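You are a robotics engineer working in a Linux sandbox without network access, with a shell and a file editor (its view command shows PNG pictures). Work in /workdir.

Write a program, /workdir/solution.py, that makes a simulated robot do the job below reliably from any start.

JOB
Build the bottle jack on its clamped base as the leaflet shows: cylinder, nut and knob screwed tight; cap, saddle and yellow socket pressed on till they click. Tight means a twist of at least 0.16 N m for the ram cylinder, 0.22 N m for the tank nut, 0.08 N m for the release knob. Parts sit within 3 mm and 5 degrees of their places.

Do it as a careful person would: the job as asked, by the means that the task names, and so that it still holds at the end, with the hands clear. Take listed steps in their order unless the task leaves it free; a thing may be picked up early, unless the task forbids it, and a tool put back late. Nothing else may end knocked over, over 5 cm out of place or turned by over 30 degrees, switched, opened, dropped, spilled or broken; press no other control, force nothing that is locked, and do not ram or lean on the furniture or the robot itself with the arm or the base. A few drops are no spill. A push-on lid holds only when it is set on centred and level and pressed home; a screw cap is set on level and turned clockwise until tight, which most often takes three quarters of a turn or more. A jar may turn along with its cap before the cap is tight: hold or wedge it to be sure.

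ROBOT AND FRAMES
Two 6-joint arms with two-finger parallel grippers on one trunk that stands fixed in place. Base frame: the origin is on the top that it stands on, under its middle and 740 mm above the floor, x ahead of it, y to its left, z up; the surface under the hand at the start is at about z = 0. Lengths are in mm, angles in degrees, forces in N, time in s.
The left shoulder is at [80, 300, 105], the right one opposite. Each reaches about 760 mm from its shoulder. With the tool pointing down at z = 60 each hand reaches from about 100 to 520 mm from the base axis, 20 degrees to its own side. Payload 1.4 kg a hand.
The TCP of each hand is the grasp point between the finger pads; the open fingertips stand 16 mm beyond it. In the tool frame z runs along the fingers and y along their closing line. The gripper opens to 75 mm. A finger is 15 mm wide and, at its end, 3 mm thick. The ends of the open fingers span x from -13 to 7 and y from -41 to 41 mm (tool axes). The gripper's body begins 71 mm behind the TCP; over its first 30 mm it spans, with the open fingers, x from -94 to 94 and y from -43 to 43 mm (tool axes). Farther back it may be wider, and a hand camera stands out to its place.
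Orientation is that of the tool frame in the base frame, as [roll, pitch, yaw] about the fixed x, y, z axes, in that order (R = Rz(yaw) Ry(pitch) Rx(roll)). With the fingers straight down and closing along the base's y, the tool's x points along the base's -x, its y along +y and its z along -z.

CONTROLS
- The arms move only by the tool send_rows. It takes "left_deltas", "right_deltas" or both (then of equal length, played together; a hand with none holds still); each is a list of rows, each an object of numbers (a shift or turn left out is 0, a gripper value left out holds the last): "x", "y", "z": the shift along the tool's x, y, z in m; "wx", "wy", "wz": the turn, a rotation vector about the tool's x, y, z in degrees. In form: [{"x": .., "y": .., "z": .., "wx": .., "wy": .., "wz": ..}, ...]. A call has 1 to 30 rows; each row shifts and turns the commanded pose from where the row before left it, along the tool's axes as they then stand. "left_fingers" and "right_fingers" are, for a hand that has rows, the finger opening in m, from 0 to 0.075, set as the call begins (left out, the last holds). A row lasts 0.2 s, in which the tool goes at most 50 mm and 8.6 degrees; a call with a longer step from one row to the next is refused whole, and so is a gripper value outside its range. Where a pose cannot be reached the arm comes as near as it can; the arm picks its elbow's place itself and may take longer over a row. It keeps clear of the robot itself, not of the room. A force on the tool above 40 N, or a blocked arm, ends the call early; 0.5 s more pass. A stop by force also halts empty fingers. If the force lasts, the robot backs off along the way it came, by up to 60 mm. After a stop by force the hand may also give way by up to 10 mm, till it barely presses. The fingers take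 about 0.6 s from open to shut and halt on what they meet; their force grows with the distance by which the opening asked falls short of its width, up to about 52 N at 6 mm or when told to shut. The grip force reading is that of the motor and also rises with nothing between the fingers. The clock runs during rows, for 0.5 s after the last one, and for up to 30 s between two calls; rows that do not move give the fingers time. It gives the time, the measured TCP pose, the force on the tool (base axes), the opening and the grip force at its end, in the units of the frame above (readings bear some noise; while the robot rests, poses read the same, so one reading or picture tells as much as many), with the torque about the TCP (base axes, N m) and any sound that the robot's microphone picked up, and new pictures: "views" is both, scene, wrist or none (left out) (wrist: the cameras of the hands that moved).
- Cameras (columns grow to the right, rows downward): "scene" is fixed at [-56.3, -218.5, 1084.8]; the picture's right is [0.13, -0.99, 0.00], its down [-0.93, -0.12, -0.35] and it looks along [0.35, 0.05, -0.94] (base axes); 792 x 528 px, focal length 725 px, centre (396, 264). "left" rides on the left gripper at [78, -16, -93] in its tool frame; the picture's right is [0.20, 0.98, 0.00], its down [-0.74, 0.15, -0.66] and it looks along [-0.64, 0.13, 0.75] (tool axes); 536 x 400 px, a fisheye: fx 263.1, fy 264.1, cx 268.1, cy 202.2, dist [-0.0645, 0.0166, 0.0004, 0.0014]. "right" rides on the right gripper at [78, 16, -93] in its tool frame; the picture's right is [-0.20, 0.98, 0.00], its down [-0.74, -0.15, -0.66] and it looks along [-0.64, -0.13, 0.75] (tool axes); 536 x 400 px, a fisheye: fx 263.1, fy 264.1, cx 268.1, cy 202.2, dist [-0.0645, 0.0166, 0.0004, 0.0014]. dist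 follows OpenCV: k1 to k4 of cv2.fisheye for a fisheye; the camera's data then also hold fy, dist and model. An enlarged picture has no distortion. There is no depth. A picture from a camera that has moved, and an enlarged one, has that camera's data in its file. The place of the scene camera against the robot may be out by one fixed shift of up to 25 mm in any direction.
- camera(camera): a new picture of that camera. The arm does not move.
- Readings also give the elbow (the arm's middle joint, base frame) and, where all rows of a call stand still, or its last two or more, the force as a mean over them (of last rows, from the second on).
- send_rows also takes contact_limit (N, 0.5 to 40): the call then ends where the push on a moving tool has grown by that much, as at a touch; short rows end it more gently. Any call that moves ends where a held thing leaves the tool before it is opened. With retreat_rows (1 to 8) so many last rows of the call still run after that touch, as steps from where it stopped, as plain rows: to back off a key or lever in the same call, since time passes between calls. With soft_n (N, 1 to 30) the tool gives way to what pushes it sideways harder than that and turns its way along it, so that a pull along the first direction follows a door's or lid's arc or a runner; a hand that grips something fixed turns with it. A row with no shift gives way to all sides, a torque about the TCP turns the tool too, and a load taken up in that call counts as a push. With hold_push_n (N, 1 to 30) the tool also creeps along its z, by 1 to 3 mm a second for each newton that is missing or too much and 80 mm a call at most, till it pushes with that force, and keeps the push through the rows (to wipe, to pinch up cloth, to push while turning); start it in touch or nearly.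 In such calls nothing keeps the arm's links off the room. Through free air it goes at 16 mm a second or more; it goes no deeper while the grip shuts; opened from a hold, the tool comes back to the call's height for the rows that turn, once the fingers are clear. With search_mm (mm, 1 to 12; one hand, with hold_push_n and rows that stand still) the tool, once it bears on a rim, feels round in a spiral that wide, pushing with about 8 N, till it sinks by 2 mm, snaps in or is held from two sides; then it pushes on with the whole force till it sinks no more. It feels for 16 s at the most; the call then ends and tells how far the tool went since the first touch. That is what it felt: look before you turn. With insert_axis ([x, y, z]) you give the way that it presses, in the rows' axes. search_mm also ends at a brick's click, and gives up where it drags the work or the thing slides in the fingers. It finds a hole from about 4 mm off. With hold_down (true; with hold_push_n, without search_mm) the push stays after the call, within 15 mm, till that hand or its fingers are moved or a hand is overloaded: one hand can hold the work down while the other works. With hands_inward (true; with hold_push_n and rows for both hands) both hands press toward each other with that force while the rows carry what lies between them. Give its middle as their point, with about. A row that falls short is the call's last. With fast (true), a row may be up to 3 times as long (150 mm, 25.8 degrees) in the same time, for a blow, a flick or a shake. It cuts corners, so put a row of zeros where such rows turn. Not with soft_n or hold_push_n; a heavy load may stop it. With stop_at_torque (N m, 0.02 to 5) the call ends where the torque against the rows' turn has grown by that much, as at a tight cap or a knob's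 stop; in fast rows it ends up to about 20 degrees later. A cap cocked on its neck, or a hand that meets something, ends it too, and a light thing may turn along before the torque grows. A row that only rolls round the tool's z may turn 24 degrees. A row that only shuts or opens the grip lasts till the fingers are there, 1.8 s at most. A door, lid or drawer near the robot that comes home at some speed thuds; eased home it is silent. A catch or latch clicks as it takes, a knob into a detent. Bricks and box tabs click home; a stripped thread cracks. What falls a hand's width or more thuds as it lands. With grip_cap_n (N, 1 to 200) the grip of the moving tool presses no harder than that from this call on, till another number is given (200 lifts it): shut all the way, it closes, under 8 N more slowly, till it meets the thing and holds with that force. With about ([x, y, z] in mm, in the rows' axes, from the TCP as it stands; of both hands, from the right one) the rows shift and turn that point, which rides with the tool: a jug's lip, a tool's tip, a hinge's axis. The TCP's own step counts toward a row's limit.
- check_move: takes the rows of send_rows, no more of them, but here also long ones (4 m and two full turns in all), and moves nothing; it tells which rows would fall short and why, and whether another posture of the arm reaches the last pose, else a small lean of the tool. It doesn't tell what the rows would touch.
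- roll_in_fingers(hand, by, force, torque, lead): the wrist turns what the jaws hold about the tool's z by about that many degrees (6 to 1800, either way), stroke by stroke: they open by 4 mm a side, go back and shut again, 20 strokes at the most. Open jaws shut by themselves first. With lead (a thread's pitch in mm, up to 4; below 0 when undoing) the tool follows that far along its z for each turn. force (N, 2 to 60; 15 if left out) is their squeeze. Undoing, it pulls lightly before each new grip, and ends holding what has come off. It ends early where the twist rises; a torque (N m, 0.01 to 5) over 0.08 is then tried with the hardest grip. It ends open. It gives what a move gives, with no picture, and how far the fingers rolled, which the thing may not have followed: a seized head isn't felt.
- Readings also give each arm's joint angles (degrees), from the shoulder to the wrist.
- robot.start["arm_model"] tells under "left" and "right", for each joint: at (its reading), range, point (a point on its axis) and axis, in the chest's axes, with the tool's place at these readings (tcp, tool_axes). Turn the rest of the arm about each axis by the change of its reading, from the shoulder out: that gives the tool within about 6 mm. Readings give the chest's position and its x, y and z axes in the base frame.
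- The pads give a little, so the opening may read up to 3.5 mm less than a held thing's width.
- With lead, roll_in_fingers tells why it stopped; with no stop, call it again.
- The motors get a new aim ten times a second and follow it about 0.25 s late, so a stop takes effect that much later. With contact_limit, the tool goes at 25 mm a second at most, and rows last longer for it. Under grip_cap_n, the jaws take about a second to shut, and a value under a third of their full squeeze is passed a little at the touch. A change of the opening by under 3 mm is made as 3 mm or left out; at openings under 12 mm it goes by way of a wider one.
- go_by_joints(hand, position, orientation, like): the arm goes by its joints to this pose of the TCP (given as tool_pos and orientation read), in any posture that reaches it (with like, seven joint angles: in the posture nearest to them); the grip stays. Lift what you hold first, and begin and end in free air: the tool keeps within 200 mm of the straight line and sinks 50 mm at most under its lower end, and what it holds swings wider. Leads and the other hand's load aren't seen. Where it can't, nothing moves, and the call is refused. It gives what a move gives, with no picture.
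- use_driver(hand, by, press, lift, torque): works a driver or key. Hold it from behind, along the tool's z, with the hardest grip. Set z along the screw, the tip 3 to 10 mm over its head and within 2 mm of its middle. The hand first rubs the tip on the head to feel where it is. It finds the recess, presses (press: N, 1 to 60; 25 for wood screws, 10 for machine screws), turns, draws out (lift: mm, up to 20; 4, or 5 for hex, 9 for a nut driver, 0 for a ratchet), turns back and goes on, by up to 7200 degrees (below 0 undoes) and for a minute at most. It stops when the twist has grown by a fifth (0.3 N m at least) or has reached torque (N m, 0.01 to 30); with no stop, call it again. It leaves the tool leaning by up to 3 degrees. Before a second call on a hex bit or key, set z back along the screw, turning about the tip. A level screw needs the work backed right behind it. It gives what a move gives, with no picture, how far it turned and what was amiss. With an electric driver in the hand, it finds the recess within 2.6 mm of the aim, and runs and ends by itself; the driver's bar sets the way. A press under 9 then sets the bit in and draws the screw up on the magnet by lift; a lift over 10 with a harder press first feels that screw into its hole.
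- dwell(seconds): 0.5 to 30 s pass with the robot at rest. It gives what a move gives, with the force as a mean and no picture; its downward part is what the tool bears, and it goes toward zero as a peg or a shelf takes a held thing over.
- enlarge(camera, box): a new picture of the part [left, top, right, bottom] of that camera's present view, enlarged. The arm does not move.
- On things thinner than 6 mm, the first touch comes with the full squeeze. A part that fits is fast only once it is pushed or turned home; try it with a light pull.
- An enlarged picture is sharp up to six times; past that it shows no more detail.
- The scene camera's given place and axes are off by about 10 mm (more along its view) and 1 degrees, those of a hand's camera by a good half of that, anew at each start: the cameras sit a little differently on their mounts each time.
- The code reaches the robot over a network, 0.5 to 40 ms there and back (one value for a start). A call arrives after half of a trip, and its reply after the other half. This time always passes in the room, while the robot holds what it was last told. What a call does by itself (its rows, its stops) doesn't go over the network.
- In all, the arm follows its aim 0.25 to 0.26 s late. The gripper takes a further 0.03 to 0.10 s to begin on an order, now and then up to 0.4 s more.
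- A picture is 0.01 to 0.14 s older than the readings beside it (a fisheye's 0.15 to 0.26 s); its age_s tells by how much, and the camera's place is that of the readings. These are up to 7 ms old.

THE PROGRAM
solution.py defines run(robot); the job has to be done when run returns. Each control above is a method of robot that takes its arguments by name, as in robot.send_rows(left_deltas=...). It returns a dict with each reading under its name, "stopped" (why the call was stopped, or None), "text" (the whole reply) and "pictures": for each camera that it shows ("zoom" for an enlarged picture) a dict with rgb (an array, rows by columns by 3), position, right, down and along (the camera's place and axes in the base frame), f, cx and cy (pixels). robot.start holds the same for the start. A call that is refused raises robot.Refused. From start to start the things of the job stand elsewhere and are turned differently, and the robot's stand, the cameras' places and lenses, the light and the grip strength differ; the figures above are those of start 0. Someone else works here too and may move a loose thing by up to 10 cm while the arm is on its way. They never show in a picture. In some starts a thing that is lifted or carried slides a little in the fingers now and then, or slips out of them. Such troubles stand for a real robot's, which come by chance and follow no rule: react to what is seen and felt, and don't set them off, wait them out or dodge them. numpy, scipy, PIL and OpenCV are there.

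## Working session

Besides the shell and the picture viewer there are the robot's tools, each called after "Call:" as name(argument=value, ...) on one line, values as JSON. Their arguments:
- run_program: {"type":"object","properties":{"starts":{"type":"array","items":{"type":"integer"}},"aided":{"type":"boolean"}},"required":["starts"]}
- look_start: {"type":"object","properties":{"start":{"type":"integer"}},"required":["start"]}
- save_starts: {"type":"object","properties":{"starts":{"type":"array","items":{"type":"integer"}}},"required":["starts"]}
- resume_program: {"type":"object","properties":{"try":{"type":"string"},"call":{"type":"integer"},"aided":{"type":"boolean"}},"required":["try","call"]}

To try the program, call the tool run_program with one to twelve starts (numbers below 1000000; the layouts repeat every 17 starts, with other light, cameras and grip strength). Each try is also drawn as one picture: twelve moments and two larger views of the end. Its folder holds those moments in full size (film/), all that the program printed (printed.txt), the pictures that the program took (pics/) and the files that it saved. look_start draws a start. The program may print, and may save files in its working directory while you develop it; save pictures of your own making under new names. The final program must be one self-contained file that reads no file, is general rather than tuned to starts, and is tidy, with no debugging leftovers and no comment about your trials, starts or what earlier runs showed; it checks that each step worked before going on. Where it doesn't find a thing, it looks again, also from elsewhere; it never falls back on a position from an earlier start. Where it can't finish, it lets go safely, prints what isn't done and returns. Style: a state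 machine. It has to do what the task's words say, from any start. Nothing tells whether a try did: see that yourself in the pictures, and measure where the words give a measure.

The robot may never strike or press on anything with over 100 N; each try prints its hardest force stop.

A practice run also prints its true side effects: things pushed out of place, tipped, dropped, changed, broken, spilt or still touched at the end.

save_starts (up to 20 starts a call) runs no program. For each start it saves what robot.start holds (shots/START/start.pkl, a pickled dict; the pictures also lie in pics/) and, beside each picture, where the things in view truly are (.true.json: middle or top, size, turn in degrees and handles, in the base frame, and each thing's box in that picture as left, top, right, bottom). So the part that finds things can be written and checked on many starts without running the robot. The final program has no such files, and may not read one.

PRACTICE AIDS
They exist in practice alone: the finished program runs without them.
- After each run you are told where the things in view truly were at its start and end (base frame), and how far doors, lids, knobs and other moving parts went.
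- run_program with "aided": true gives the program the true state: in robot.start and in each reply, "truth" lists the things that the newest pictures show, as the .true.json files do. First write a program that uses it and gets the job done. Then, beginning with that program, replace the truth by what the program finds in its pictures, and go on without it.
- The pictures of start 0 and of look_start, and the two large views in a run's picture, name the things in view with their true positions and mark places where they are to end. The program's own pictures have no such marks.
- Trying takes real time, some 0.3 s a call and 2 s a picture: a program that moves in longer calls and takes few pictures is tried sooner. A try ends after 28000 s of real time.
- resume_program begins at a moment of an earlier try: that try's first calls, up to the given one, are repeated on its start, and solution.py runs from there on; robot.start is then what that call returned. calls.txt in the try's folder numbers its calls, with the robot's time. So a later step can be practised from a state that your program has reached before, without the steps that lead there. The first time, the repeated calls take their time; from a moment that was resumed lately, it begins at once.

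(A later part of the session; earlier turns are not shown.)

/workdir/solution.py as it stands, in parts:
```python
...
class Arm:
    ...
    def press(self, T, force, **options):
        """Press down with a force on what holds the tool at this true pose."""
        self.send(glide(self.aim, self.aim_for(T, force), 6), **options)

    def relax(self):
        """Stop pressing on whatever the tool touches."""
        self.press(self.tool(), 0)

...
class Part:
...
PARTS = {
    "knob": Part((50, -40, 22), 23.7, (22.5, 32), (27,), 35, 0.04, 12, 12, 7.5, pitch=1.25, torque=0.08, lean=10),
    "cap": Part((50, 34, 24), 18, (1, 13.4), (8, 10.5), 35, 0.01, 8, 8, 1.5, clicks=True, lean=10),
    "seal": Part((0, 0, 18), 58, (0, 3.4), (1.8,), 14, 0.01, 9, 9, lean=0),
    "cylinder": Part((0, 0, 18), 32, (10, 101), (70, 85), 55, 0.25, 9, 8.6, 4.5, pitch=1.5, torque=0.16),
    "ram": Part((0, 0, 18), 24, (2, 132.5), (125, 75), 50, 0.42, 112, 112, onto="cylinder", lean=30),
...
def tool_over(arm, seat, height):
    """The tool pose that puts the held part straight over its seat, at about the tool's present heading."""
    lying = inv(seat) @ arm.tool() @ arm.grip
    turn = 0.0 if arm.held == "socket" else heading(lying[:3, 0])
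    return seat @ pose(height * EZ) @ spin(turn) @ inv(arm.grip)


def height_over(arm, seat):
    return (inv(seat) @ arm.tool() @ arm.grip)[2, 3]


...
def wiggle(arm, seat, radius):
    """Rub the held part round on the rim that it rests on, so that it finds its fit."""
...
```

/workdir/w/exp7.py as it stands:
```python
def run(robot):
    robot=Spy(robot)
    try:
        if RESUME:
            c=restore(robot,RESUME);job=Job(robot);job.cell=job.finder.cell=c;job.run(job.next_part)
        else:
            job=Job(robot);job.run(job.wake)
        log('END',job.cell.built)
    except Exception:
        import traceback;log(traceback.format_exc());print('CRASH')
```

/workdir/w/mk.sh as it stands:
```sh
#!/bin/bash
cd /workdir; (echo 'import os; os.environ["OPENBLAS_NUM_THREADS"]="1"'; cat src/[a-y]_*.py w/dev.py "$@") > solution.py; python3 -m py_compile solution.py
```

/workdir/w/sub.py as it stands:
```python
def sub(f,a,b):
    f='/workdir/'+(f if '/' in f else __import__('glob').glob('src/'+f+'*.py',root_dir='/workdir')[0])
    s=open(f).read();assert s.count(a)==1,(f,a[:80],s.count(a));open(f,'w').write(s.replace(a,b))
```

```bash
cd /workdir/w; python3 - <<'E'
from sub import sub
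sub('i_p','"socket": Part((92, 5, 74),','"socket": Part((92, 5.5, 74),')
sub('k_w','''    radii = [2, 3, 4, 5] * int(height_over(arm, seat) < PARTS[arm.held].stop - 4)
    for force in range(6, 33, 2):
        if radii and force > 6 and not cell.clicked:
            wiggle(arm, seat, radii.pop(0))
        if cell.clicked:
            return
        arm.press(tool_over(arm, seat, height_over(arm, seat)), force)
    raise Setback''','''    beside = height_over(arm, seat) < PARTS[arm.held].stop - 4
    for force in range(6, 17 if beside else 33, 2):
        if beside and 6 < force < 14 and not cell.clicked:
            wiggle(arm, seat, force - 5)
        if not cell.clicked:
            arm.press(tool_over(arm, seat, height_over(arm, seat)), force)
        if cell.clicked:
            return
    arm.relax()
    raise Setback''')
E
echo RESUME=None > cfg.py; cd ..; w/mk.sh w/cfg.py w/exp7.py; grep -n "def click" -A18 solution.py
```

```text
2442:def click(cell, arm, seat):
2443-    """Press the held part straight down, harder and harder, till it is heard to snap on.
2444-
2445-    A part that has slid down beside its catch is rubbed round between the presses, till the catch takes it.
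2446-    """
2447-    beside = height_over(arm, seat) < PARTS[arm.held].stop - 4
2448-    for force in range(6, 17 if beside else 33, 2):
2449-        if beside and 6 < force < 14 and not cell.clicked:
2450-            wiggle(arm, seat, force - 5)
2451-        if not cell.clicked:
2452-            arm.press(tool_over(arm, seat, height_over(arm, seat)), force)
2453-        if cell.clicked:
2454-            return
2455-    arm.relax()
2456-    raise Setback(f"the {arm.held} does not click")
2457-
2458-
2459-def let_go(cell, arm):
2460-    """Leave the held part where it rests, and draw the hand back."""
```

Call:
run_program(starts=[154,155,156,157,158,159,160,161,162,163,164,165])

```text
start 154: the program ran to its end; ended at 1873 s after 1169 calls; force stops 0; side effects: none; picture: runs/034_start154/film.png
truly, at the start (base frame, mm): tank seal middle [230.0, 37.0, 14.0], turned -122.0 degrees; jack ram middle [705.0, 211.0, 77.0], turned -139.0 degrees; oil tank middle [490.0, 21.0, 50.0], turned 25.0 degrees; pump plunger middle [667.0, 255.0, 36.0], turned -139.0 degrees; overload valve cap middle [220.0, -17.0, 8.0], turned -124.0 degrees; release knob middle [342.0, 276.0, 17.0], turned -96.0 degrees; ram cylinder middle [477.0, 397.0, 56.0], turned 12.0 degrees; tank nut middle [456.0, 270.0, 12.0], turned -17.0 degrees; jack saddle middle [129.0, 61.0, 8.0], turned -152.0 degrees; handle socket middle [370.0, 372.0, 16.0], turned -13.0 degrees; leaflet middle [457.0, -236.0, 133.0], turned -136.0 degrees; valve stand middle [375.0, -21.0, 11.0], turned -135.0 degrees; seal rest middle [230.0, 37.0, 6.0], turned -122.0 degrees; tube rack middle [709.0, 206.0, 13.0], turned -139.0 degrees
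truly, at the end (base frame, mm): tank seal middle [503.0, 185.0, 20.0], turned -120.0 degrees; jack ram middle [502.0, 185.0, 89.0], turned -132.0 degrees; oil tank middle [503.0, 185.0, 72.0], turned 42.0 degrees; pump plunger middle [436.0, 121.0, 54.0], turned -165.0 degrees; overload valve cap middle [491.0, 126.0, 32.0], turned -107.0 degrees; release knob middle [438.0, 178.0, 39.0], turned -109.0 degrees; ram cylinder middle [502.0, 185.0, 74.0], turned 45.0 degrees; tank nut middle [502.0, 185.0, 133.0], turned -34.0 degrees; jack saddle middle [502.0, 185.0, 160.0], turned -59.0 degrees; handle socket middle [440.0, 116.0, 90.0], turned -135.0 degrees
carry: a pose is out of reach
carry: a pose is out of reach
carry: a pose is out of reach
carry: a pose is out of reach
carry: stopped in row 6 (left hand): the arm was blocked; the commanded pose is now the measured one
carry: stopped in row 5 (left hand): the arm was blocked; the commanded pose is now the measured one
put_aside: stopped in row 11 (left hand): the arm was blocked; the commanded pose is now the measured one
carry: stopped in row 4 (left hand): the held thing left the tool; the commanded pose is now the measured one
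The jack is built.

start 155: the program ran to its end; ended at 1477 s after 922 calls; force stops 0; side effects: none; picture: runs/034_start155/film.png
truly, at the start (base frame, mm): tank seal middle [327.0, -514.0, 14.0], turned -126.0 degrees; jack ram middle [404.0, -8.0, 77.0], turned -83.0 degrees; oil tank middle [140.0, -20.0, 50.0], turned -29.0 degrees; pump plunger middle [347.0, -15.0, 36.0], turned -83.0 degrees; overload valve cap middle [273.0, -151.0, 8.0], turned -21.0 degrees; release knob middle [233.0, -250.0, 17.0], turned 106.0 degrees; ram cylinder middle [409.0, 101.0, 56.0], turned 14.0 degrees; tank nut middle [331.0, 147.0, 12.0], turned 109.0 degrees; jack saddle middle [120.0, -479.0, 8.0], turned 13.0 degrees; handle socket middle [304.0, -382.0, 16.0], turned 128.0 degrees; valve stand middle [430.0, -400.0, 11.0], turned -90.0 degrees; leaflet middle [591.0, -453.0, 133.0], turned -93.0 degrees; seal rest middle [327.0, -514.0, 6.0], turned -126.0 degrees; tube rack middle [411.0, -7.0, 13.0], turned -83.0 degrees
truly, at the end (base frame, mm): tank seal middle [374.0, -164.0, 20.0], turned 0.0 degrees; jack ram middle [374.0, -164.0, 89.0], turned -90.0 degrees; oil tank middle [375.0, -164.0, 72.0], turned -91.0 degrees; pump plunger middle [372.0, -256.0, 54.0], turned -120.0 degrees; overload valve cap middle [408.0, -214.0, 32.0], turned -4.0 degrees; release knob middle [334.0, -214.0, 39.0], turned 167.0 degrees; ram cylinder middle [374.0, -164.0, 74.0], turned 15.0 degrees; tank nut middle [374.0, -164.0, 133.0], turned 115.0 degrees; jack saddle middle [374.0, -164.0, 160.0], turned 149.0 degrees; handle socket middle [379.0, -256.0, 90.0], turned -90.0 degrees; seal rest middle [327.0, -514.0, 6.0], turned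 -126.0 degrees; valve stand middle [430.0, -400.0, 11.0], turned -90.0 degrees
The jack is built.

start 156: the program ran to its end; ended at 1672 s after 1067 calls; force stops 0; side effects: none; picture: runs/034_start156/film.png
truly, at the start (base frame, mm): tank seal middle [209.0, -428.0, 14.0], turned -124.0 degrees; jack ram middle [387.0, 88.0, 77.0], turned -91.0 degrees; oil tank middle [301.0, 1.0, 50.0], turned 170.0 degrees; pump plunger middle [329.0, 89.0, 36.0], turned -91.0 degrees; overload valve cap middle [257.0, -355.0, 8.0], turned 101.0 degrees; release knob middle [354.0, -286.0, 17.0], turned 87.0 degrees; ram cylinder middle [277.0, -180.0, 56.0], turned -13.0 degrees; tank nut middle [625.0, 129.0, 12.0], turned 20.0 degrees; jack saddle middle [492.0, -68.0, 8.0], turned -70.0 degrees; handle socket middle [220.0, -274.0, 16.0], turned -16.0 degrees; valve stand middle [430.0, -300.0, 11.0], turned -90.0 degrees; tube rack middle [394.0, 87.0, 13.0], turned -91.0 degrees; leaflet middle [614.0, -405.0, 133.0], turned -85.0 degrees; seal rest middle [209.0, -428.0, 6.0], turned -124.0 degrees
truly, at the end (base frame, mm): jack ram middle [374.0, -64.0, 89.0], turned -104.0 degrees; oil tank middle [374.0, -64.0, 72.0], turned 171.0 degrees; pump plunger middle [372.0, -156.0, 54.0], turned -120.0 degrees; overload valve cap middle [408.0, -114.0, 32.0], turned 148.0 degrees; tank nut middle [374.0, -64.0, 133.0], turned 24.0 degrees; jack saddle middle [374.0, -64.0, 160.0], turned -129.0 degrees; handle socket middle [379.0, -156.0, 90.0], turned -90.0 degrees; seal rest middle [209.0, -428.0, 6.0], turned -124.0 degrees
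carry: stopped in row 9 (right hand): the held thing left the tool; the commanded pose is now the measured one
take: the fingers did not close on the nut
The jack is built.

start 157: the program ran to its end; ended at 1617 s after 981 calls; force stops 0; side effects: none; picture: runs/034_start157/film.png
truly, at the start (base frame, mm): tank seal middle [169.0, -168.0, 14.0], turned -93.0 degrees; jack ram middle [399.0, 313.0, 77.0], turned -91.0 degrees; oil tank middle [161.0, 176.0, 50.0], turned -74.0 degrees; pump plunger middle [341.0, 314.0, 36.0], turned -91.0 degrees; overload valve cap middle [476.0, 182.0, 8.0], turned 10.0 degrees; release knob middle [519.0, -110.0, 17.0], turned 119.0 degrees; ram cylinder middle [169.0, 437.0, 56.0], turned 34.0 degrees; tank nut middle [244.0, 327.0, 12.0], turned 95.0 degrees; jack saddle middle [264.0, -317.0, 8.0], turned 95.0 degrees; handle socket middle [305.0, -93.0, 16.0], turned 53.0 degrees; tube rack middle [406.0, 313.0, 13.0], turned -91.0 degrees; valve stand middle [430.0, -100.0, 11.0], turned -90.0 degrees; leaflet middle [659.0, -187.0, 133.0], turned -88.0 degrees; seal rest middle [169.0, -168.0, 6.0], turned -93.0 degrees
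truly, at the end (base frame, mm): tank seal middle [374.0, 136.0, 20.0], turned 45.0 degrees; jack ram middle [374.0, 136.0, 89.0], turned -120.0 degrees; oil tank middle [375.0, 136.0, 72.0], turned -104.0 degrees; pump plunger middle [372.0, 44.0, 54.0], turned -135.0 degrees; overload valve cap middle [408.0, 86.0, 32.0], turned 55.0 degrees; release knob middle [334.0, 86.0, 39.0], turned -166.0 degrees; ram cylinder middle [374.0, 136.0, 74.0], turned 33.0 degrees; tank nut middle [374.0, 136.0, 133.0], turned 25.0 degrees; jack saddle middle [374.0, 136.0, 160.0], turned -158.0 degrees; handle socket middle [379.0, 44.0, 90.0], turned -90.0 degrees; tube rack middle [406.0, 313.0, 13.0], turned -91.0 degrees; seal rest middle [169.0, -167.0, 6.0], turned -93.0 degrees
carry: a pose is out of reach
carry: a pose is out of reach
The jack is built.

start 158: the program ran to its end; ended at 1856 s after 1172 calls; force stops 1, the hardest at 42 N; side effects: none; picture: runs/034_start158/film.png
truly, at the start (base frame, mm): tank seal middle [364.0, -352.0, 14.0], turned -59.0 degrees; jack ram middle [353.0, 250.0, 77.0], turned -119.0 degrees; oil tank middle [297.0, 393.0, 50.0], turned -1.0 degrees; pump plunger middle [303.0, 278.0, 36.0], turned -119.0 degrees; overload valve cap middle [443.0, -42.0, 8.0], turned -165.0 degrees; release knob middle [520.0, -167.0, 17.0], turned -141.0 degrees; ram cylinder middle [332.0, -125.0, 56.0], turned 90.0 degrees; tank nut middle [248.0, 67.0, 12.0], turned 152.0 degrees; jack saddle middle [266.0, -14.0, 8.0], turned 71.0 degrees; handle socket middle [157.0, -188.0, 16.0], turned 109.0 degrees; tube rack middle [359.0, 246.0, 13.0], turned -119.0 degrees; seal rest middle [364.0, -352.0, 6.0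], turned -59.0 degrees; valve stand middle [430.0, -200.0, 11.0], turned -90.0 degrees; leaflet middle [661.0, -202.0, 133.0], turned -92.0 degrees
truly, at the end (base frame, mm): tank seal middle [375.0, 36.0, 20.0], turned 105.0 degrees; jack ram middle [374.0, 36.0, 89.0], turned -163.0 degrees; oil tank middle [374.0, 35.0, 72.0], turned -75.0 degrees; pump plunger middle [372.0, -56.0, 54.0], turned -165.0 degrees; overload valve cap middle [408.0, -14.0, 32.0], turned -90.0 degrees; release knob middle [334.0, -14.0, 39.0], turned -155.0 degrees; tank nut middle [374.0, 36.0, 133.0], turned -170.0 degrees; jack saddle middle [374.0, 36.0, 160.0], turned 86.0 degrees; handle socket middle [379.0, -55.0, 90.0], turned -90.0 degrees; seal rest middle [364.0, -352.0, 6.0], turned -59.0 degrees; tube rack middle [359.0, 246.0, 13.0], turned -119.0 degrees
carry: a pose is out of reach
carry: a pose is out of reach
put_aside: stopped in row 7 (left hand): the force on the tool passed its limit at 42 N (the readings are from after the stop); the commanded pose is now the measured one
fasten: the fingers did not close on the cylinder
The jack is built.

start 159: the program ran to its end; ended at 1551 s after 968 calls; force stops 0; side effects: none; picture: runs/034_start159/film.png
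truly, at the start (base frame, mm): tank seal middle [278.0, -222.0, 14.0], turned -68.0 degrees; jack ram middle [283.0, 209.0, 77.0], turned -90.0 degrees; oil tank middle [481.0, 207.0, 50.0], turned 62.0 degrees; pump plunger middle [225.0, 209.0, 36.0], turned -90.0 degrees; overload valve cap middle [326.0, -237.0, 11.0], turned 71.0 degrees; release knob middle [272.0, -57.0, 17.0], turned 75.0 degrees; ram cylinder middle [310.0, 372.0, 56.0], turned 106.0 degrees; tank nut middle [535.0, 337.0, 12.0], turned 135.0 degrees; jack saddle middle [512.0, 99.0, 8.0], turned 45.0 degrees; handle socket middle [174.0, 4.0, 16.0], turned -172.0 degrees; tube rack middle [290.0, 209.0, 13.0], turned -90.0 degrees; seal rest middle [278.0, -222.0, 6.0], turned -68.0 degrees; valve stand middle [430.0, -150.0, 11.0], turned -90.0 degrees; leaflet middle [599.0, -186.0, 133.0], turned -95.0 degrees
truly, at the end (base frame, mm): tank seal middle [374.0, 87.0, 20.0], turned 15.0 degrees; jack ram middle [374.0, 86.0, 89.0], turned -105.0 degrees; oil tank middle [375.0, 86.0, 72.0], turned -34.0 degrees; overload valve cap middle [408.0, 36.0, 32.0], turned 143.0 degrees; release knob middle [334.0, 36.0, 39.0], turned 75.0 degrees; ram cylinder middle [374.0, 86.0, 74.0], turned 75.0 degrees; tank nut middle [374.0, 86.0, 133.0], turned 131.0 degrees; jack saddle middle [374.0, 86.0, 160.0], turned 60.0 degrees; handle socket middle [379.0, -6.0, 90.0], turned -90.0 degrees; seal rest middle [278.0, -222.0, 6.0], turned -69.0 degrees; tube rack middle [290.0, 209.0, 13.0], turned -90.0 degrees
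carry: stopped in row 12 (left hand): the held thing left the tool; the commanded pose is now the measured one
The jack is built.

start 160: the program ran to its end; ended at 1442 s after 899 calls; force stops 0; side effects: none; picture: runs/034_start160/film.png
truly, at the start (base frame, mm): tank seal middle [248.0, -266.0, 14.0], turned -71.0 degrees; jack ram middle [398.0, 215.0, 77.0], turned -106.0 degrees; oil tank middle [264.0, 346.0, 50.0], turned -97.0 degrees; pump plunger middle [342.0, 231.0, 36.0], turned -106.0 degrees; overload valve cap middle [138.0, -107.0, 8.0], turned 178.0 degrees; release knob middle [140.0, -55.0, 17.0], turned 75.0 degrees; ram cylinder middle [445.0, 31.0, 56.0], turned -154.0 degrees; tank nut middle [210.0, 183.0, 12.0], turned -89.0 degrees; jack saddle middle [305.0, -145.0, 8.0], turned -178.0 degrees; handle socket middle [20.0, -138.0, 16.0], turned -17.0 degrees; tube rack middle [405.0, 213.0, 13.0], turned -106.0 degrees; leaflet middle [534.0, -219.0, 133.0], turned -91.0 degrees; valve stand middle [380.0, -150.0, 11.0], turned -90.0 degrees; seal rest middle [248.0, -266.0, 6.0], turned -71.0 degrees
truly, at the end (base frame, mm): tank seal middle [324.0, 85.0, 20.0], turned -29.0 degrees; jack ram middle [324.0, 86.0, 89.0], turned -135.0 degrees; oil tank middle [324.0, 86.0, 72.0], turned 156.0 degrees; pump plunger middle [322.0, -6.0, 54.0], turned -135.0 degrees; overload valve cap middle [358.0, 36.0, 32.0], turned -137.0 degrees; release knob middle [284.0, 36.0, 39.0], turned 106.0 degrees; ram cylinder middle [324.0, 86.0, 74.0], turned -138.0 degrees; tank nut middle [324.0, 86.0, 133.0], turned 11.0 degrees; jack saddle middle [324.0, 86.0, 160.0], turned -163.0 degrees; handle socket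 middle [329.0, -6.0, 90.0], turned -90.0 degrees; seal rest middle [248.0, -266.0, 6.0], turned -71.0 degrees
The jack is built.

start 161: the program ran to its end; ended at 1427 s after 905 calls; force stops 0; side effects: none; picture: runs/034_start161/film.png
truly, at the start (base frame, mm): tank seal middle [243.0, -230.0, 14.0], turned -126.0 degrees; jack ram middle [406.0, 132.0, 77.0], turned -94.0 degrees; oil tank middle [333.0, 353.0, 50.0], turned -5.0 degrees; pump plunger middle [348.0, 135.0, 36.0], turned -94.0 degrees; overload valve cap middle [421.0, -114.0, 8.0], turned -178.0 degrees; release knob middle [245.0, 41.0, 9.0], turned -109.0 degrees; ram cylinder middle [440.0, 304.0, 56.0], turned 49.0 degrees; tank nut middle [153.0, 125.0, 12.0], turned 98.0 degrees; jack saddle middle [166.0, -38.0, 8.0], turned -58.0 degrees; handle socket middle [145.0, -100.0, 16.0], turned 67.0 degrees; valve stand middle [380.0, -200.0, 11.0], turned -90.0 degrees; leaflet middle [575.0, -297.0, 133.0], turned -94.0 degrees; tube rack middle [413.0, 131.0, 13.0], turned -94.0 degrees; seal rest middle [243.0, -230.0, 6.0], turned -126.0 degrees
truly, at the end (base frame, mm): jack ram middle [324.0, 36.0, 89.0], turned -107.0 degrees; oil tank middle [325.0, 36.0, 72.0], turned -64.0 degrees; pump plunger middle [322.0, -56.0, 54.0], turned -105.0 degrees; overload valve cap middle [358.0, -14.0, 32.0], turned -178.0 degrees; ram cylinder middle [324.0, 36.0, 74.0], turned 19.0 degrees; tank nut middle [324.0, 36.0, 133.0], turned -171.0 degrees; jack saddle middle [324.0, 36.0, 160.0], turned -29.0 degrees; handle socket middle [329.0, -56.0, 90.0], turned -90.0 degrees; seal rest middle [243.0, -230.0, 6.0], turned -126.0 degrees
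The jack is built.

start 162: the program ran to its end; ended at 1669 s after 1062 calls; force stops 0; side effects: none; picture: runs/034_start162/film.png
truly, at the start (base frame, mm): tank seal middle [161.0, -93.0, 14.0], turned -105.0 degrees; jack ram middle [372.0, 432.0, 77.0], turned -105.0 degrees; oil tank middle [368.0, 593.0, 50.0], turned 179.0 degrees; pump plunger middle [316.0, 447.0, 36.0], turned -105.0 degrees; overload valve cap middle [324.0, -54.0, 8.0], turned 33.0 degrees; release knob middle [164.0, 88.0, 17.0], turned 28.0 degrees; ram cylinder middle [535.0, 213.0, 56.0], turned -154.0 degrees; tank nut middle [526.0, 304.0, 12.0], turned 122.0 degrees; jack saddle middle [337.0, 44.0, 8.0], turned 3.0 degrees; handle socket middle [325.0, -228.0, 16.0], turned -116.0 degrees; leaflet middle [592.0, -185.0, 133.0], turned -94.0 degrees; tube rack middle [379.0, 430.0, 13.0], turned -105.0 degrees; valve stand middle [430.0, 0.0, 11.0], turned -90.0 degrees; seal rest middle [161.0, -93.0, 6.0], turned -105.0 degrees
truly, at the end (base frame, mm): tank seal middle [374.0, 237.0, 20.0], turned -30.0 degrees; jack ram middle [374.0, 236.0, 89.0], turned -130.0 degrees; oil tank middle [375.0, 236.0, 72.0], turned 119.0 degrees; pump plunger middle [372.0, 144.0, 54.0], turned -165.0 degrees; overload valve cap middle [408.0, 186.0, 32.0], turned -120.0 degrees; release knob middle [334.0, 186.0, 39.0], turned 130.0 degrees; ram cylinder middle [374.0, 236.0, 74.0], turned -124.0 degrees; tank nut middle [374.0, 236.0, 133.0], turned 11.0 degrees; jack saddle middle [374.0, 236.0, 160.0], turned 33.0 degrees; handle socket middle [380.0, 144.0, 90.0], turned -90.0 degrees; tube rack middle [379.0, 430.0, 13.0], turned -105.0 degrees
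carry: stopped in row 4 (left hand): the held thing left the tool; the commanded pose is now the measured one
carry: a pose is out of reach
carry: a pose is out of reach
carry: stopped in row 4 (left hand): the held thing left the tool; the commanded pose is now the measured one
The jack is built.

start 163: the program ran to its end; ended at 1571 s after 975 calls; force stops 0; side effects: none; picture: runs/034_start163/film.png
truly, at the start (base frame, mm): tank seal middle [238.0, -100.0, 14.0], turned -102.0 degrees; jack ram middle [359.0, 374.0, 77.0], turned -79.0 degrees; oil tank middle [508.0, 558.0, 50.0], turned -13.0 degrees; pump plunger middle [302.0, 363.0, 36.0], turned -79.0 degrees; overload valve cap middle [495.0, -42.0, 8.0], turned -68.0 degrees; release knob middle [271.0, 171.0, 17.0], turned -144.0 degrees; ram cylinder middle [207.0, 524.0, 56.0], turned 140.0 degrees; tank nut middle [173.0, 301.0, 12.0], turned -80.0 degrees; jack saddle middle [150.0, -11.0, 8.0], turned -149.0 degrees; handle socket middle [90.0, 128.0, 16.0], turned 96.0 degrees; tube rack middle [366.0, 375.0, 13.0], turned -79.0 degrees; seal rest middle [238.0, -100.0, 6.0], turned -102.0 degrees; valve stand middle [430.0, 0.0, 11.0], turned -90.0 degrees; leaflet middle [640.0, -80.0, 133.0], turned -85.0 degrees
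truly, at the end (base frame, mm): tank seal middle [374.0, 236.0, 20.0], turned -15.0 degrees; jack ram middle [374.0, 236.0, 89.0], turned -105.0 degrees; oil tank middle [375.0, 236.0, 72.0], turned -57.0 degrees; pump plunger middle [372.0, 144.0, 54.0], turned -120.0 degrees; overload valve cap middle [408.0, 186.0, 32.0], turned -52.0 degrees; release knob middle [334.0, 186.0, 39.0], turned -128.0 degrees; ram cylinder middle [374.0, 236.0, 74.0], turned 95.0 degrees; tank nut middle [374.0, 236.0, 133.0], turned 100.0 degrees; handle socket middle [379.0, 144.0, 90.0], turned -90.0 degrees; tube rack middle [366.0, 375.0, 13.0], turned -79.0 degrees
carry: out of reach, approached as far as the arm can: row 7 (row 7: joint 4 at its end (1 is at the shoulder); short by 6.0 mm and 1.0 degrees)
carry: out of reach, approached as far as the arm can: row 2 (row 2: joint 4 at its end (1 is at the shoulder); short by 19.0 mm and 3.0 degrees)
put_aside: out of reach, approached as far as the arm can: row 1 (row 1: joint 4 at its end (1 is at the shoulder); short by 7.0 mm and 1.0 degrees)
carry: out of reach, approached as far as the arm can: row 1 (row 1: joint 4 at its end (1 is at the shoulder); short by 7.0 mm and 1.0 degrees)
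put_aside: out of reach, approached as far as the arm can: row 2 (row 2: joint 4 at its end (1 is at the shoulder); short by 19.0 mm and 3.0 degrees)
carry: out of reach, approached as far as the arm can: row 11 (row 11: joint 4 at its end (1 is at the shoulder); short by 13.0 mm and 6.0 degrees)
The jack is built.

start 164: the program ran to its end; ended at 1716 s after 1050 calls; force stops 0; side effects: none; picture: runs/034_start164/film.png
truly, at the start (base frame, mm): tank seal middle [305.0, -400.0, 14.0], turned -97.0 degrees; jack ram middle [397.0, 150.0, 77.0], turned -96.0 degrees; oil tank middle [164.0, 151.0, 50.0], turned -14.0 degrees; pump plunger middle [339.0, 156.0, 36.0], turned -96.0 degrees; overload valve cap middle [272.0, -52.0, 8.0], turned 97.0 degrees; release knob middle [338.0, -286.0, 17.0], turned 34.0 degrees; ram cylinder middle [210.0, -63.0, 56.0], turned -19.0 degrees; tank nut middle [212.0, 64.0, 12.0], turned -157.0 degrees; jack saddle middle [331.0, -218.0, 8.0], turned 114.0 degrees; handle socket middle [485.0, 13.0, 16.0], turned -52.0 degrees; valve stand middle [430.0, -250.0, 11.0], turned -90.0 degrees; tube rack middle [404.0, 149.0, 13.0], turned -96.0 degrees; seal rest middle [305.0, -400.0, 6.0], turned -97.0 degrees; leaflet middle [608.0, -281.0, 133.0], turned -97.0 degrees
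truly, at the end (base frame, mm): tank seal middle [375.0, -14.0, 20.0], turned 105.0 degrees; jack ram middle [374.0, -14.0, 89.0], turned -118.0 degrees; oil tank middle [375.0, -14.0, 72.0], turned -44.0 degrees; pump plunger middle [372.0, -106.0, 54.0], turned -120.0 degrees; overload valve cap middle [408.0, -64.0, 32.0], turned 142.0 degrees; release knob middle [334.0, -64.0, 39.0], turned 80.0 degrees; tank nut middle [374.0, -14.0, 133.0], turned -155.0 degrees; jack saddle middle [374.0, -14.0, 160.0], turned 130.0 degrees; handle socket middle [379.0, -106.0, 90.0], turned -90.0 degrees; seal rest middle [305.0, -400.0, 6.0], turned -97.0 degrees
seek: the seal is not to be seen
The jack is built.

start 165: the program ran to its end; ended at 1530 s after 959 calls; force stops 0; side effects: none; picture: runs/034_start165/film.png
truly, at the start (base frame, mm): tank seal middle [277.0, -324.0, 14.0], turned -86.0 degrees; jack ram middle [282.0, 139.0, 77.0], turned -73.0 degrees; oil tank middle [184.0, -58.0, 50.0], turned -169.0 degrees; pump plunger middle [226.0, 122.0, 36.0], turned -73.0 degrees; overload valve cap middle [440.0, -374.0, 8.0], turned 158.0 degrees; release knob middle [406.0, -420.0, 17.0], turned -67.0 degrees; ram cylinder middle [403.0, 20.0, 56.0], turned -36.0 degrees; tank nut middle [509.0, 217.0, 12.0], turned 94.0 degrees; jack saddle middle [247.0, -237.0, 8.0], turned -118.0 degrees; handle socket middle [477.0, -69.0, 16.0], turned -112.0 degrees; valve stand middle [380.0, -300.0, 11.0], turned -90.0 degrees; seal rest middle [277.0, -324.0, 6.0], turned -86.0 degrees; tube rack middle [288.0, 142.0, 13.0], turned -73.0 degrees; leaflet middle [593.0, -401.0, 133.0], turned -86.0 degrees
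truly, at the end (base frame, mm): jack ram middle [324.0, -64.0, 89.0], turned -89.0 degrees; overload valve cap middle [358.0, -114.0, 32.0], turned -95.0 degrees; ram cylinder middle [324.0, -64.0, 74.0], turned -5.0 degrees; tank nut middle [324.0, -64.0, 133.0], turned 41.0 degrees; handle socket middle [329.0, -156.0, 90.0], turned -90.0 degrees; seal rest middle [277.0, -324.0, 6.0], turned -86.0 degrees; valve stand middle [380.0, -300.0, 11.0], turned -90.0 degrees
The jack is built.
```

```bash
cd /workdir; w/sum 034 'SETBACK|Error' 140
```

```text
== 034_start154 [1169|2286|138] END ['kn
244 SETBACK carry a pose is out of reach
245 SETBACK carry a pose is out of reach
339 SETBACK carry a pose is out of reach
340 SETBACK carry a pose is out of reach
456 SETBACK carry stopped in row 6 (left hand): the arm was blocked; the commanded pose is now the measured one
475 SETBACK carry stopped in row 5 (left hand): the arm was blocked; the commanded pose is now the measured one
482 SETBACK put_aside stopped in row 11 (left hand): the arm was blocked; the commanded pose is now the measured one
490 SETBACK carry stopped in row 4 (left hand): the held thing left the tool; the commanded pose is now the measured one
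== 034_start155 [922|1972|80] END ['knob
== 034_start156 [1067|2101|89] END ['kno
330 SETBACK carry stopped in row 9 (right hand): the held thing left the tool; the commanded pose is now the measured one
701 SETBACK take the fingers did not close on the nut
== 034_start157 [981|2042|101] END ['kno
345 SETBACK carry a pose is out of reach
346 SETBACK carry a pose is out of reach
== 034_start158 [1172|2226|120] END ['kn
383 SETBACK carry a pose is out of reach
384 SETBACK carry a pose is out of reach
392 SETBACK put_aside stopped in row 7 (left hand): the force on the tool passed its limit at 42 N (the readings are from after the stop); t
437 SETBACK fasten the fingers did not close on the cylinder
== 034_start159 [968|2026|85] END ['knob
544 SETBACK carry stopped in row 12 (left hand): the held thing left the tool; the commanded pose is now the measured one
== 034_start160 [899|1954|82] END ['knob
== 034_start161 [905|1959|78] END ['knob
== 034_start162 [1062|2196|88] END ['kno
86 SETBACK carry stopped in row 4 (left hand): the held thing left the tool; the commanded pose is now the measured one
293 SETBACK carry a pose is out of reach
294 SETBACK carry a pose is out of reach
690 SETBACK carry stopped in row 4 (left hand): the held thing left the tool; the commanded pose is now the measured one
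== 034_start163 [975|2121|87] END ['knob
644 SETBACK carry out of reach, approached as far as the arm can: row 7 (row 7: joint 4 at its end (1 is at the shoulder); short by 6.0 mm a
646 SETBACK carry out of reach, approached as far as the arm can: row 2 (row 2: joint 4 at its end (1 is at the shoulder); short by 19.0 mm 
648 SETBACK put_aside out of reach, approached as far as the arm can: row 1 (row 1: joint 4 at its end (1 is at the shoulder); short by 7.0 
650 SETBACK carry out of reach, approached as far as the arm can: row 1 (row 1: joint 4 at its end (1 is at the shoulder); short by 7.0 mm a
652 SETBACK put_aside out of reach, approached as far as the arm can: row 2 (row 2: joint 4 at its end (1 is at the shoulder); short by 19.0
654 SETBACK carry out of reach, approached as far as the arm can: row 11 (row 11: joint 4 at its end (1 is at the shoulder); short by 13.0 m
== 034_start164 [1050|2163|87] END ['kno
334 SETBACK seek the seal is not to be seen
== 034_start165 [959|2058|84] END ['knob
```

```bash
cd /workdir; w/lg 034_start154 236 262 | cut -c1-200; echo; w/lg 034_start154 444 494 | cut -c1-200
```

```text
236 sight left cap 0.78 0.6 0.98 [0.13 0.07 -0.06 0.05 -0.1 0.04] 0.96
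237 > l 6 441.7 [343.4 -57. 24.6] tilt [-0. 0.3] F [0.2 -1.4 1.] L [-0. 0.2 -2.9] Tz 0.0 w 33.6 0.1
238 > l 3 442.8 [343.5 -56.7 21.5] tilt [-0. 0.3] F [-0.3 2.1 0.8] L [0.2 -0.2 -3.2] Tz 0.0 w 33.6 0.0
239 > l 3 cap=35 fingers=0.0 444.5 [343.7 -56.1 19.9] tilt [-0.4 0.3] F [0.4 0.1 0.4] L [-0.1 0.4 -1.6] Tz -0.03 w 17.0 31.5
240 sight left cap 0.69 0.32 0.62 [-0.13 0.28 0.22 0.14 -0.5 0.02] 0.86
241 > l 3 445.7 [343.5 -56.5 0.4] tilt [0.6 -0.5] F [0.4 -0.1 0.5] L [0.1 -0. 0.2] Tz 0.03 w 17.0 31.8
242 > l 6 447.4 [343.4 -57.3 17.1] tilt [0.8 -0.1] F [0.2 -0.4 -1.8] L [0.1 -0.6 4.5] Tz 0.0 w 17.0 31.5
243 held cap 0.72 0.46 0.64 [0.22 -0.46 0. -0.05 0.15 0.] 0.91
244 held cap 0.74 0.4 0.64 [-0.06 -0.29 -0.21 -0.39 0.11 -0.] 0.9
244 STATE carry cap
244 SETBACK carry a pose is out of reach
244 STATE recover cap
245 > r 0 seconds=1 449.5 [709.3 236.1 339.3] tilt [5.7 41.5] F [0.3 0. -0.2] L [0.1 -0.6 0.5] Tz 0.02 w 75.0 0.0
245 STATE carry cap
245 SETBACK carry a pose is out of reach
245 STATE recover cap
246 > r 0 seconds=1 451.3 [709.3 236.1 339.3] tilt [5.7 41.5] F [0.1 0.1 0.] L [0.1 -0.6 0.5] Tz 0.01 w 75.0 0.1
246 STATE put_aside cap
247 > l 13 454.6 [454.7 41.4 22.5] tilt [-0.3 -0.1] F [-0.7 4. -0.8] L [-1.6 -0.3 -2.] Tz 0.01 w 17.0 32.1
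248 held cap 0.69 0.67 0.64 [-0.14 -0.03 -0.21 -0.07 -0.04 0.] 0.9
249 held cap 0.71 0.67 0.64 [-0.25 -0.1 -0.32 -0.08 0.14 0.] 0.9
250 > l 4 456.1 [456.7 39.6 12.5] tilt [-0.3 -0.] F [0.3 0.1 0.8] L [-1.1 -0.4 -1.8] Tz 0.01 w 17.0 31.7
251 > l 3 457.3 [456.7 39.6 6.3] tilt [-0.2 0.] F [0.3 0.6 0.8] L [-1. -0.7 -1.1] Tz 0.01 w 17.0 31.5
252 > l 3 458.4 [457.1 40.2 4.3] tilt [-0.3 -0.] F [0.2 -0.5 1.] L [-1.3 -0.3 -1.4] Tz 0.01 w 17.0 32.1
253 > l 3 459.5 [457.2 39.6 1.6] tilt [-0.3 -0.] F [0.7 -2.6 1.1] L [-0.7 -0.1 -0.5] Tz -0.01 w 17.0 31.2
254 > l 3 460.6 [456.5 38.9 -0.1] tilt [-0.2 0.1] F [0.7 -4.4 1.] L [-0.4 -0.9 0.6] Tz -0.03 w 17.0 32.0
255 > l 3 461.8 [457.1 39.7 -0.2] tilt [-0.2 0.] F [-0.3 1.9 -0.3] L [-0.3 -0.9 0.4] Tz 0.03 w 17.0 32.4
256 > l 3 462.9 [457.4 40.1 -0.3] tilt [-0.3 -0.] F [0.2 -0.3 0.6] L [-0.1 -0.4 -1.3] Tz 0.02 w 17.0 32.2
257 > l 3 464.0 [457.6 40.1 -0.9] tilt [-0.4 -0.1] F [0.3 -2.1 2.9] L [-0.2 0.2 -3.9] Tz -0.01 w 17.0 32.0
258 > l 3 465.1 [457.5 40.1 -1.] tilt [-0.6 -0.5] F [0.8 -3.7 4.3] L [-0.3 0.5 -7.9] Tz 0.01 w 17.0 32.4
259 > l 4 466.5 [457.2 39.7 0.4] tilt [-0.6 -0.5] F [-0.9 4.2 -1.2] L [-0.3 -0.6 -1.4] Tz 0.03 w 17.0 31.6
260 > l 3 cap=200 fingers=0.028 467.8 [457.1 40. -1.5] tilt [-0.6 -0.7] F [0.8 -2.2 0.4] L [0.4 -0.3 0.5] Tz 0.01 w 28.0 0.0
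261 > l 6 469.5 [457.1 40.2 47.7] tilt [0. 0.7] F [-0.6 4.5 -1.2] L [0. 0.5 1.2] Tz 0.02 w 28.0 0.1
261 STATE review cap
261 STATE locate cap

444 held cylinder 0.49 0.26 0.7 [-0.11 0.24 8.83 -0.33 0.64 -0.02] 0.6
445 jack left 0.68 0.37 [1.39 -1.39 1.09 0.02 0.25 0.07]
446 > l 4 748.0 [-6.1 3. 66.7] tilt [1.3 -1.4] F [0.5 0.4 8.1] L [-5.1 -3.4 -23.7] Tz -0.05 w 31.2 58.3
447 > l 4 749.3 [-5.5 3.4 66.] tilt [1.3 -1.4] F [-2.5 2.2 10.] L [-9.5 -4.2 -33.7] Tz -0.06 w 31.2 58.1
448 > l 4 750.6 [-7.2 4.4 65.6] tilt [1.5 -1.1] F [-2.5 2.2 12.4] L [-15.9 -5. -44.] Tz -0.05 w 31.2 57.8
449 > l 5 752.1 [-9.2 4.8 64.6] tilt [2. -1.4] F [0.4 2.3 16.] L [-23.3 -7.2 -53.8] Tz -0.07 w 31.2 58.2
450 > l 5 753.7 [-14. 6.2 62.1] tilt [2.4 -1.3] F [-0.5 3.6 16.6] L [-35.2 -12.4 -62.2] Tz -0.11 w 31.2 58.4
451 > l 5 755.2 [-15.3 6.3 60.8] tilt [2.8 -1.5] F [2.1 4.1 20.2] L [-47.3 -16.8 -71.9] Tz -0.09 w 31.2 58.2
452 > l 5 756.7 [-15. 5.3 57.8] tilt [2.6 -1.3] F [0.5 5.9 21.4] L [-58.9 -21.8 -80.1] Tz -0.13 w 31.2 58.1
453 > l 5 758.2 [-15. 5.4 53.9] tilt [2.5 -1.1] F [1.8 6.9 24.3] L [-70.7 -26.1 -87.3] Tz -0.16 w 31.2 57.6
454 > l 5 759.8 [-14.9 5.9 51.6] tilt [2.5 -1.4] F [2.9 7.9 27.4] L [-82.4 -30.2 -96.1] Tz -0.15 w 31.2 58.0
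455 > l 5 761.3 [-18.1 11.8 47.7] tilt [3. -2.3] F [3.5 9.4 28.7] L [-99.8 -34.4 -103.4] Tz -0.23 w 31.4 58.2
456 > l 6 762.9 [-37.1 18.2 57.] tilt [7.5 -3.7] F [9.1 11.7 34.] L [-130.1 -43.7 -124.2] Tz 0.01 w 31.2 57.8 stops so far: 1 stopped in row 6 (left hand): the arm was blocked; the commanded pose is n
456 SETBACK carry stopped in row 6 (left hand): the arm was blocked; the commanded pose is now the measured one
456 STATE recover cylinder
457 > r 0 seconds=1 764.4 [708.3 238.4 340.3] tilt [5.8 41.5] F [0.1 -0.1 0.3] L [-0.8 0.5 0.1] Tz -0.01 w 75.0 0.2 stops so far: 1
457 STATE carry cylinder
458 > l 7 766.4 [-10.1 7.8 61.4] tilt [-3.4 -2.3] F [0.5 2.3 3.5] L [-13.7 -8.1 -11.1] Tz -0.04 w 31.2 57.7 stops so far: 1
459 held cylinder 0.28 0.27 0.8 [-2.65 1.41 -1.28 0.94 1.96 -0.23] 0.72
460 held cylinder 0.41 0.35 0.67 [-12.54 -4.61 8.28 -4.95 11.77 -1.22] 0.72
461 held cylinder 0.46 0.29 0.41 [-9.81 -2.92 22.38 -6.82 13.23 -1.14] 0.72
462 jack left 0.53 0.41 [-0.34 -3.3 -3.14 0.13 -0.12 0.09]
463 > l 6 769.0 [12.7 -1.1 86.4] tilt [-1.6 -0.4] F [2.5 0.6 8.5] L [0.3 -0. -16.3] Tz -0.04 w 31.2 57.9 stops so far: 1
464 > l 5 770.5 [3.6 1.7 85.2] tilt [0.8 -0.9] F [-0.4 0.5 10.9] L [0.6 1. -24.8] Tz -0.06 w 31.2 58.0 stops so far: 1
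465 > l 4 771.9 [1.2 3.6 84.5] tilt [1. -0.9] F [-4.9 2.8 10.3] L [-2.5 0. -34.5] Tz -0.01 w 31.2 58.0 stops so far: 1
466 > l 4 773.2 [-5.6 5.1 83.1] tilt [2.1 -1.4] F [-1.2 2.5 13.8] L [-10.1 -2.8 -43.7] Tz -0.08 w 31.2 58.1 stops so far: 1
467 > l 5 774.7 [-7.6 5.6 81.9] tilt [2.4 -1.3] F [-1.1 4. 15.4] L [-19.4 -6.3 -53.5] Tz -0.08 w 31.2 57.9 stops so far: 1
468 > l 5 776.2 [-7.3 5. 81.3] tilt [2.3 -1.4] F [0.4 4.7 17.7] L [-28.1 -10.1 -63.9] Tz -0.16 w 31.2 58.0 stops so far: 1
469 > l 5 777.8 [-7.2 4.3 80.8] tilt [2.1 -1.1] F [0. 6.7 19.5] L [-36.3 -13.7 -74.4] Tz -0.16 w 31.2 57.9 stops so far: 1
470 > l 5 779.3 [-7.3 2.9 78.5] tilt [2.4 -0.9] F [-0.5 7.7 21.3] L [-43.6 -17.9 -83.] Tz -0.21 w 31.2 58.3 stops so far: 1
471 > l 5 780.8 [-5.8 1.6 72.9] tilt [1.8 -0.1] F [-0.3 8.9 23.1] L [-49.8 -22.6 -88.2] Tz -0.24 w 31.2 58.1 stops so far: 1
472 > l 5 782.4 [-5.3 2.4 72.2] tilt [1.8 -0.5] F [-0.5 9.9 26.2] L [-56. -26.9 -98.1] Tz -0.29 w 31.2 57.9 stops so far: 1
473 > l 5 783.9 [-5.1 3.5 71.5] tilt [1.8 -0.6] F [-1.7 11.1 28.] L [-62.8 -30.2 -108.] Tz -0.23 w 31.2 57.8 stops so far: 1
474 > l 5 785.4 [-7.8 4.9 70.] tilt [2.4 -0.9] F [-0.4 12.1 30.4] L [-71.8 -34.1 -117.3] Tz -0.27 w 31.2 58.0 stops so far: 1
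475 > l 5 786.8 [-21.2 7. 82.5] tilt [6.3 -2.] F [-2.6 15.1 31.8] L [-89. -45.3 -140.7] Tz 0.01 w 31.2 57.7 stops so far: 2 stopped in row 5 (left hand): the arm was blocked; the commanded pose is now
475 SETBACK carry stopped in row 5 (left hand): the arm was blocked; the commanded pose is now the measured one
475 STATE recover cylinder
476 > r 0 seconds=1 788.3 [708.4 238.4 340.3] tilt [5.9 41.5] F [0.4 0.2 0.3] L [-0.6 0.6 0.1] Tz -0.01 w 75.0 0.0 stops so far: 2
476 STATE put_aside cylinder
477 > l 17 792.3 [104.5 -142.6 56.2] tilt [0.8 -8.3] F [-1.8 0.2 9.7] L [-12.6 11.4 -26.2] Tz -0.03 w 30.8 57.7 stops so far: 2
478 held cylinder 0.28 0.39 0.43 [0.43 -2.35 1.83 -1.46 -0.16 -0.] 0.79
479 held cylinder 0.29 0.41 0.52 [9.87 -2.94 -1.78 -1.9 -9.3 0.88] 0.81
480 held cylinder 0.33 0.36 0.58 [10.94 -2.49 0.87 -2.04 -17.87 1.69] 0.76
481 > l 11 795.9 [85.7 -121.3 55.5] tilt [5.8 -11.9] F [-2.9 1.8 17.] L [-59.3 28.2 -72.1] Tz -0.05 w 30.4 58.1 stops so far: 2
482 > l 14 798.9 [66.6 -95.5 63.3] tilt [9.6 -16.2] F [2.1 -0.2 -0.8] L [-130.5 50. -132.1] Tz -0.02 w 30.0 58.1 left hand out of reach, approached as far as the arm can: row 10 (row 10: the arm would
482 SETBACK put_aside stopped in row 11 (left hand): the arm was blocked; the commanded pose is now the measured one
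482 STATE recover cylinder
483 > r 0 seconds=1 800.4 [708.4 238.4 340.3] tilt [5.9 41.5] F [0.4 0.4 0.2] L [-0.6 0.6 0.1] Tz -0.01 w 75.0 0.1 stops so far: 3
483 STATE carry cylinder
484 > l 28 806.6 [13.8 -52.5 52.3] tilt [-19.6 15.8] F [3.2 3.6 1.3] L [26.2 -31.7 24.1] Tz -0.25 w 30.0 58.2 stops so far: 3
485 held cylinder 0.25 0.2 0.45 [-2.93 1.79 1.14 0.99 2.34 -0.83] 0.57
486 held cylinder 0.3 0.18 0.44 [-0.64 -0.17 -2.58 1.04 -2.64 -0.31] 0.56
487 held cylinder 0.4 0.2 0.41 [-10.55 -8.9 10.13 -8.45 13.7 2.77] 0.57
488 jack left 0.69 0.57 [-3.13 -0.73 -2.67 0.36 -0.21 -0.28]
489 > l 10 810.2 [-8.7 -42.1 38.3] tilt [1.6 9.5] F [0.1 7.3 4.3] L [43.3 -54.1 29.6] Tz -0.6 w 30.8 58.1 stops so far: 3
490 > l 9 811.3 [15.5 67.6 52.3] tilt [-1.7 -13.6] F [-2.6 0.2 0.6] L [15.6 -8.5 14.7] Tz 0.04 w 0.0 44.6 stops so far: 3 stopped in row 4 (left hand): the held thing left the tool; the commanded pose
490 SETBACK carry stopped in row 4 (left hand): the held thing left the tool; the commanded pose is now the measured one
490 STATE recover cylinder
491 > r 0 seconds=1 812.8 [708.4 238.4 340.3] tilt [5.9 41.5] F [0.2 0.2 0.2] L [-0.6 0.6 0.1] Tz -0.04 w 75.0 0.0 stops so far: 3
492 > l 3 cap=200 fingers=0.042 814.3 [12.9 57.2 101.3] tilt [-36.2 19.] F [-0.8 0.3 -0.4] L [0.4 0.3 -0.2] Tz 0.02 w 42.4 0.0 stops so far: 3
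493 > l 8 816.5 [12.5 58.6 138.2] tilt [-36.2 18.8] F [-1.2 0.3 -1.4] L [-1.3 0.2 3.] Tz -0.03 w 42.4 0.0 stops so far: 3
493 STATE locate cylinder
494 STATE seek cylinder
```

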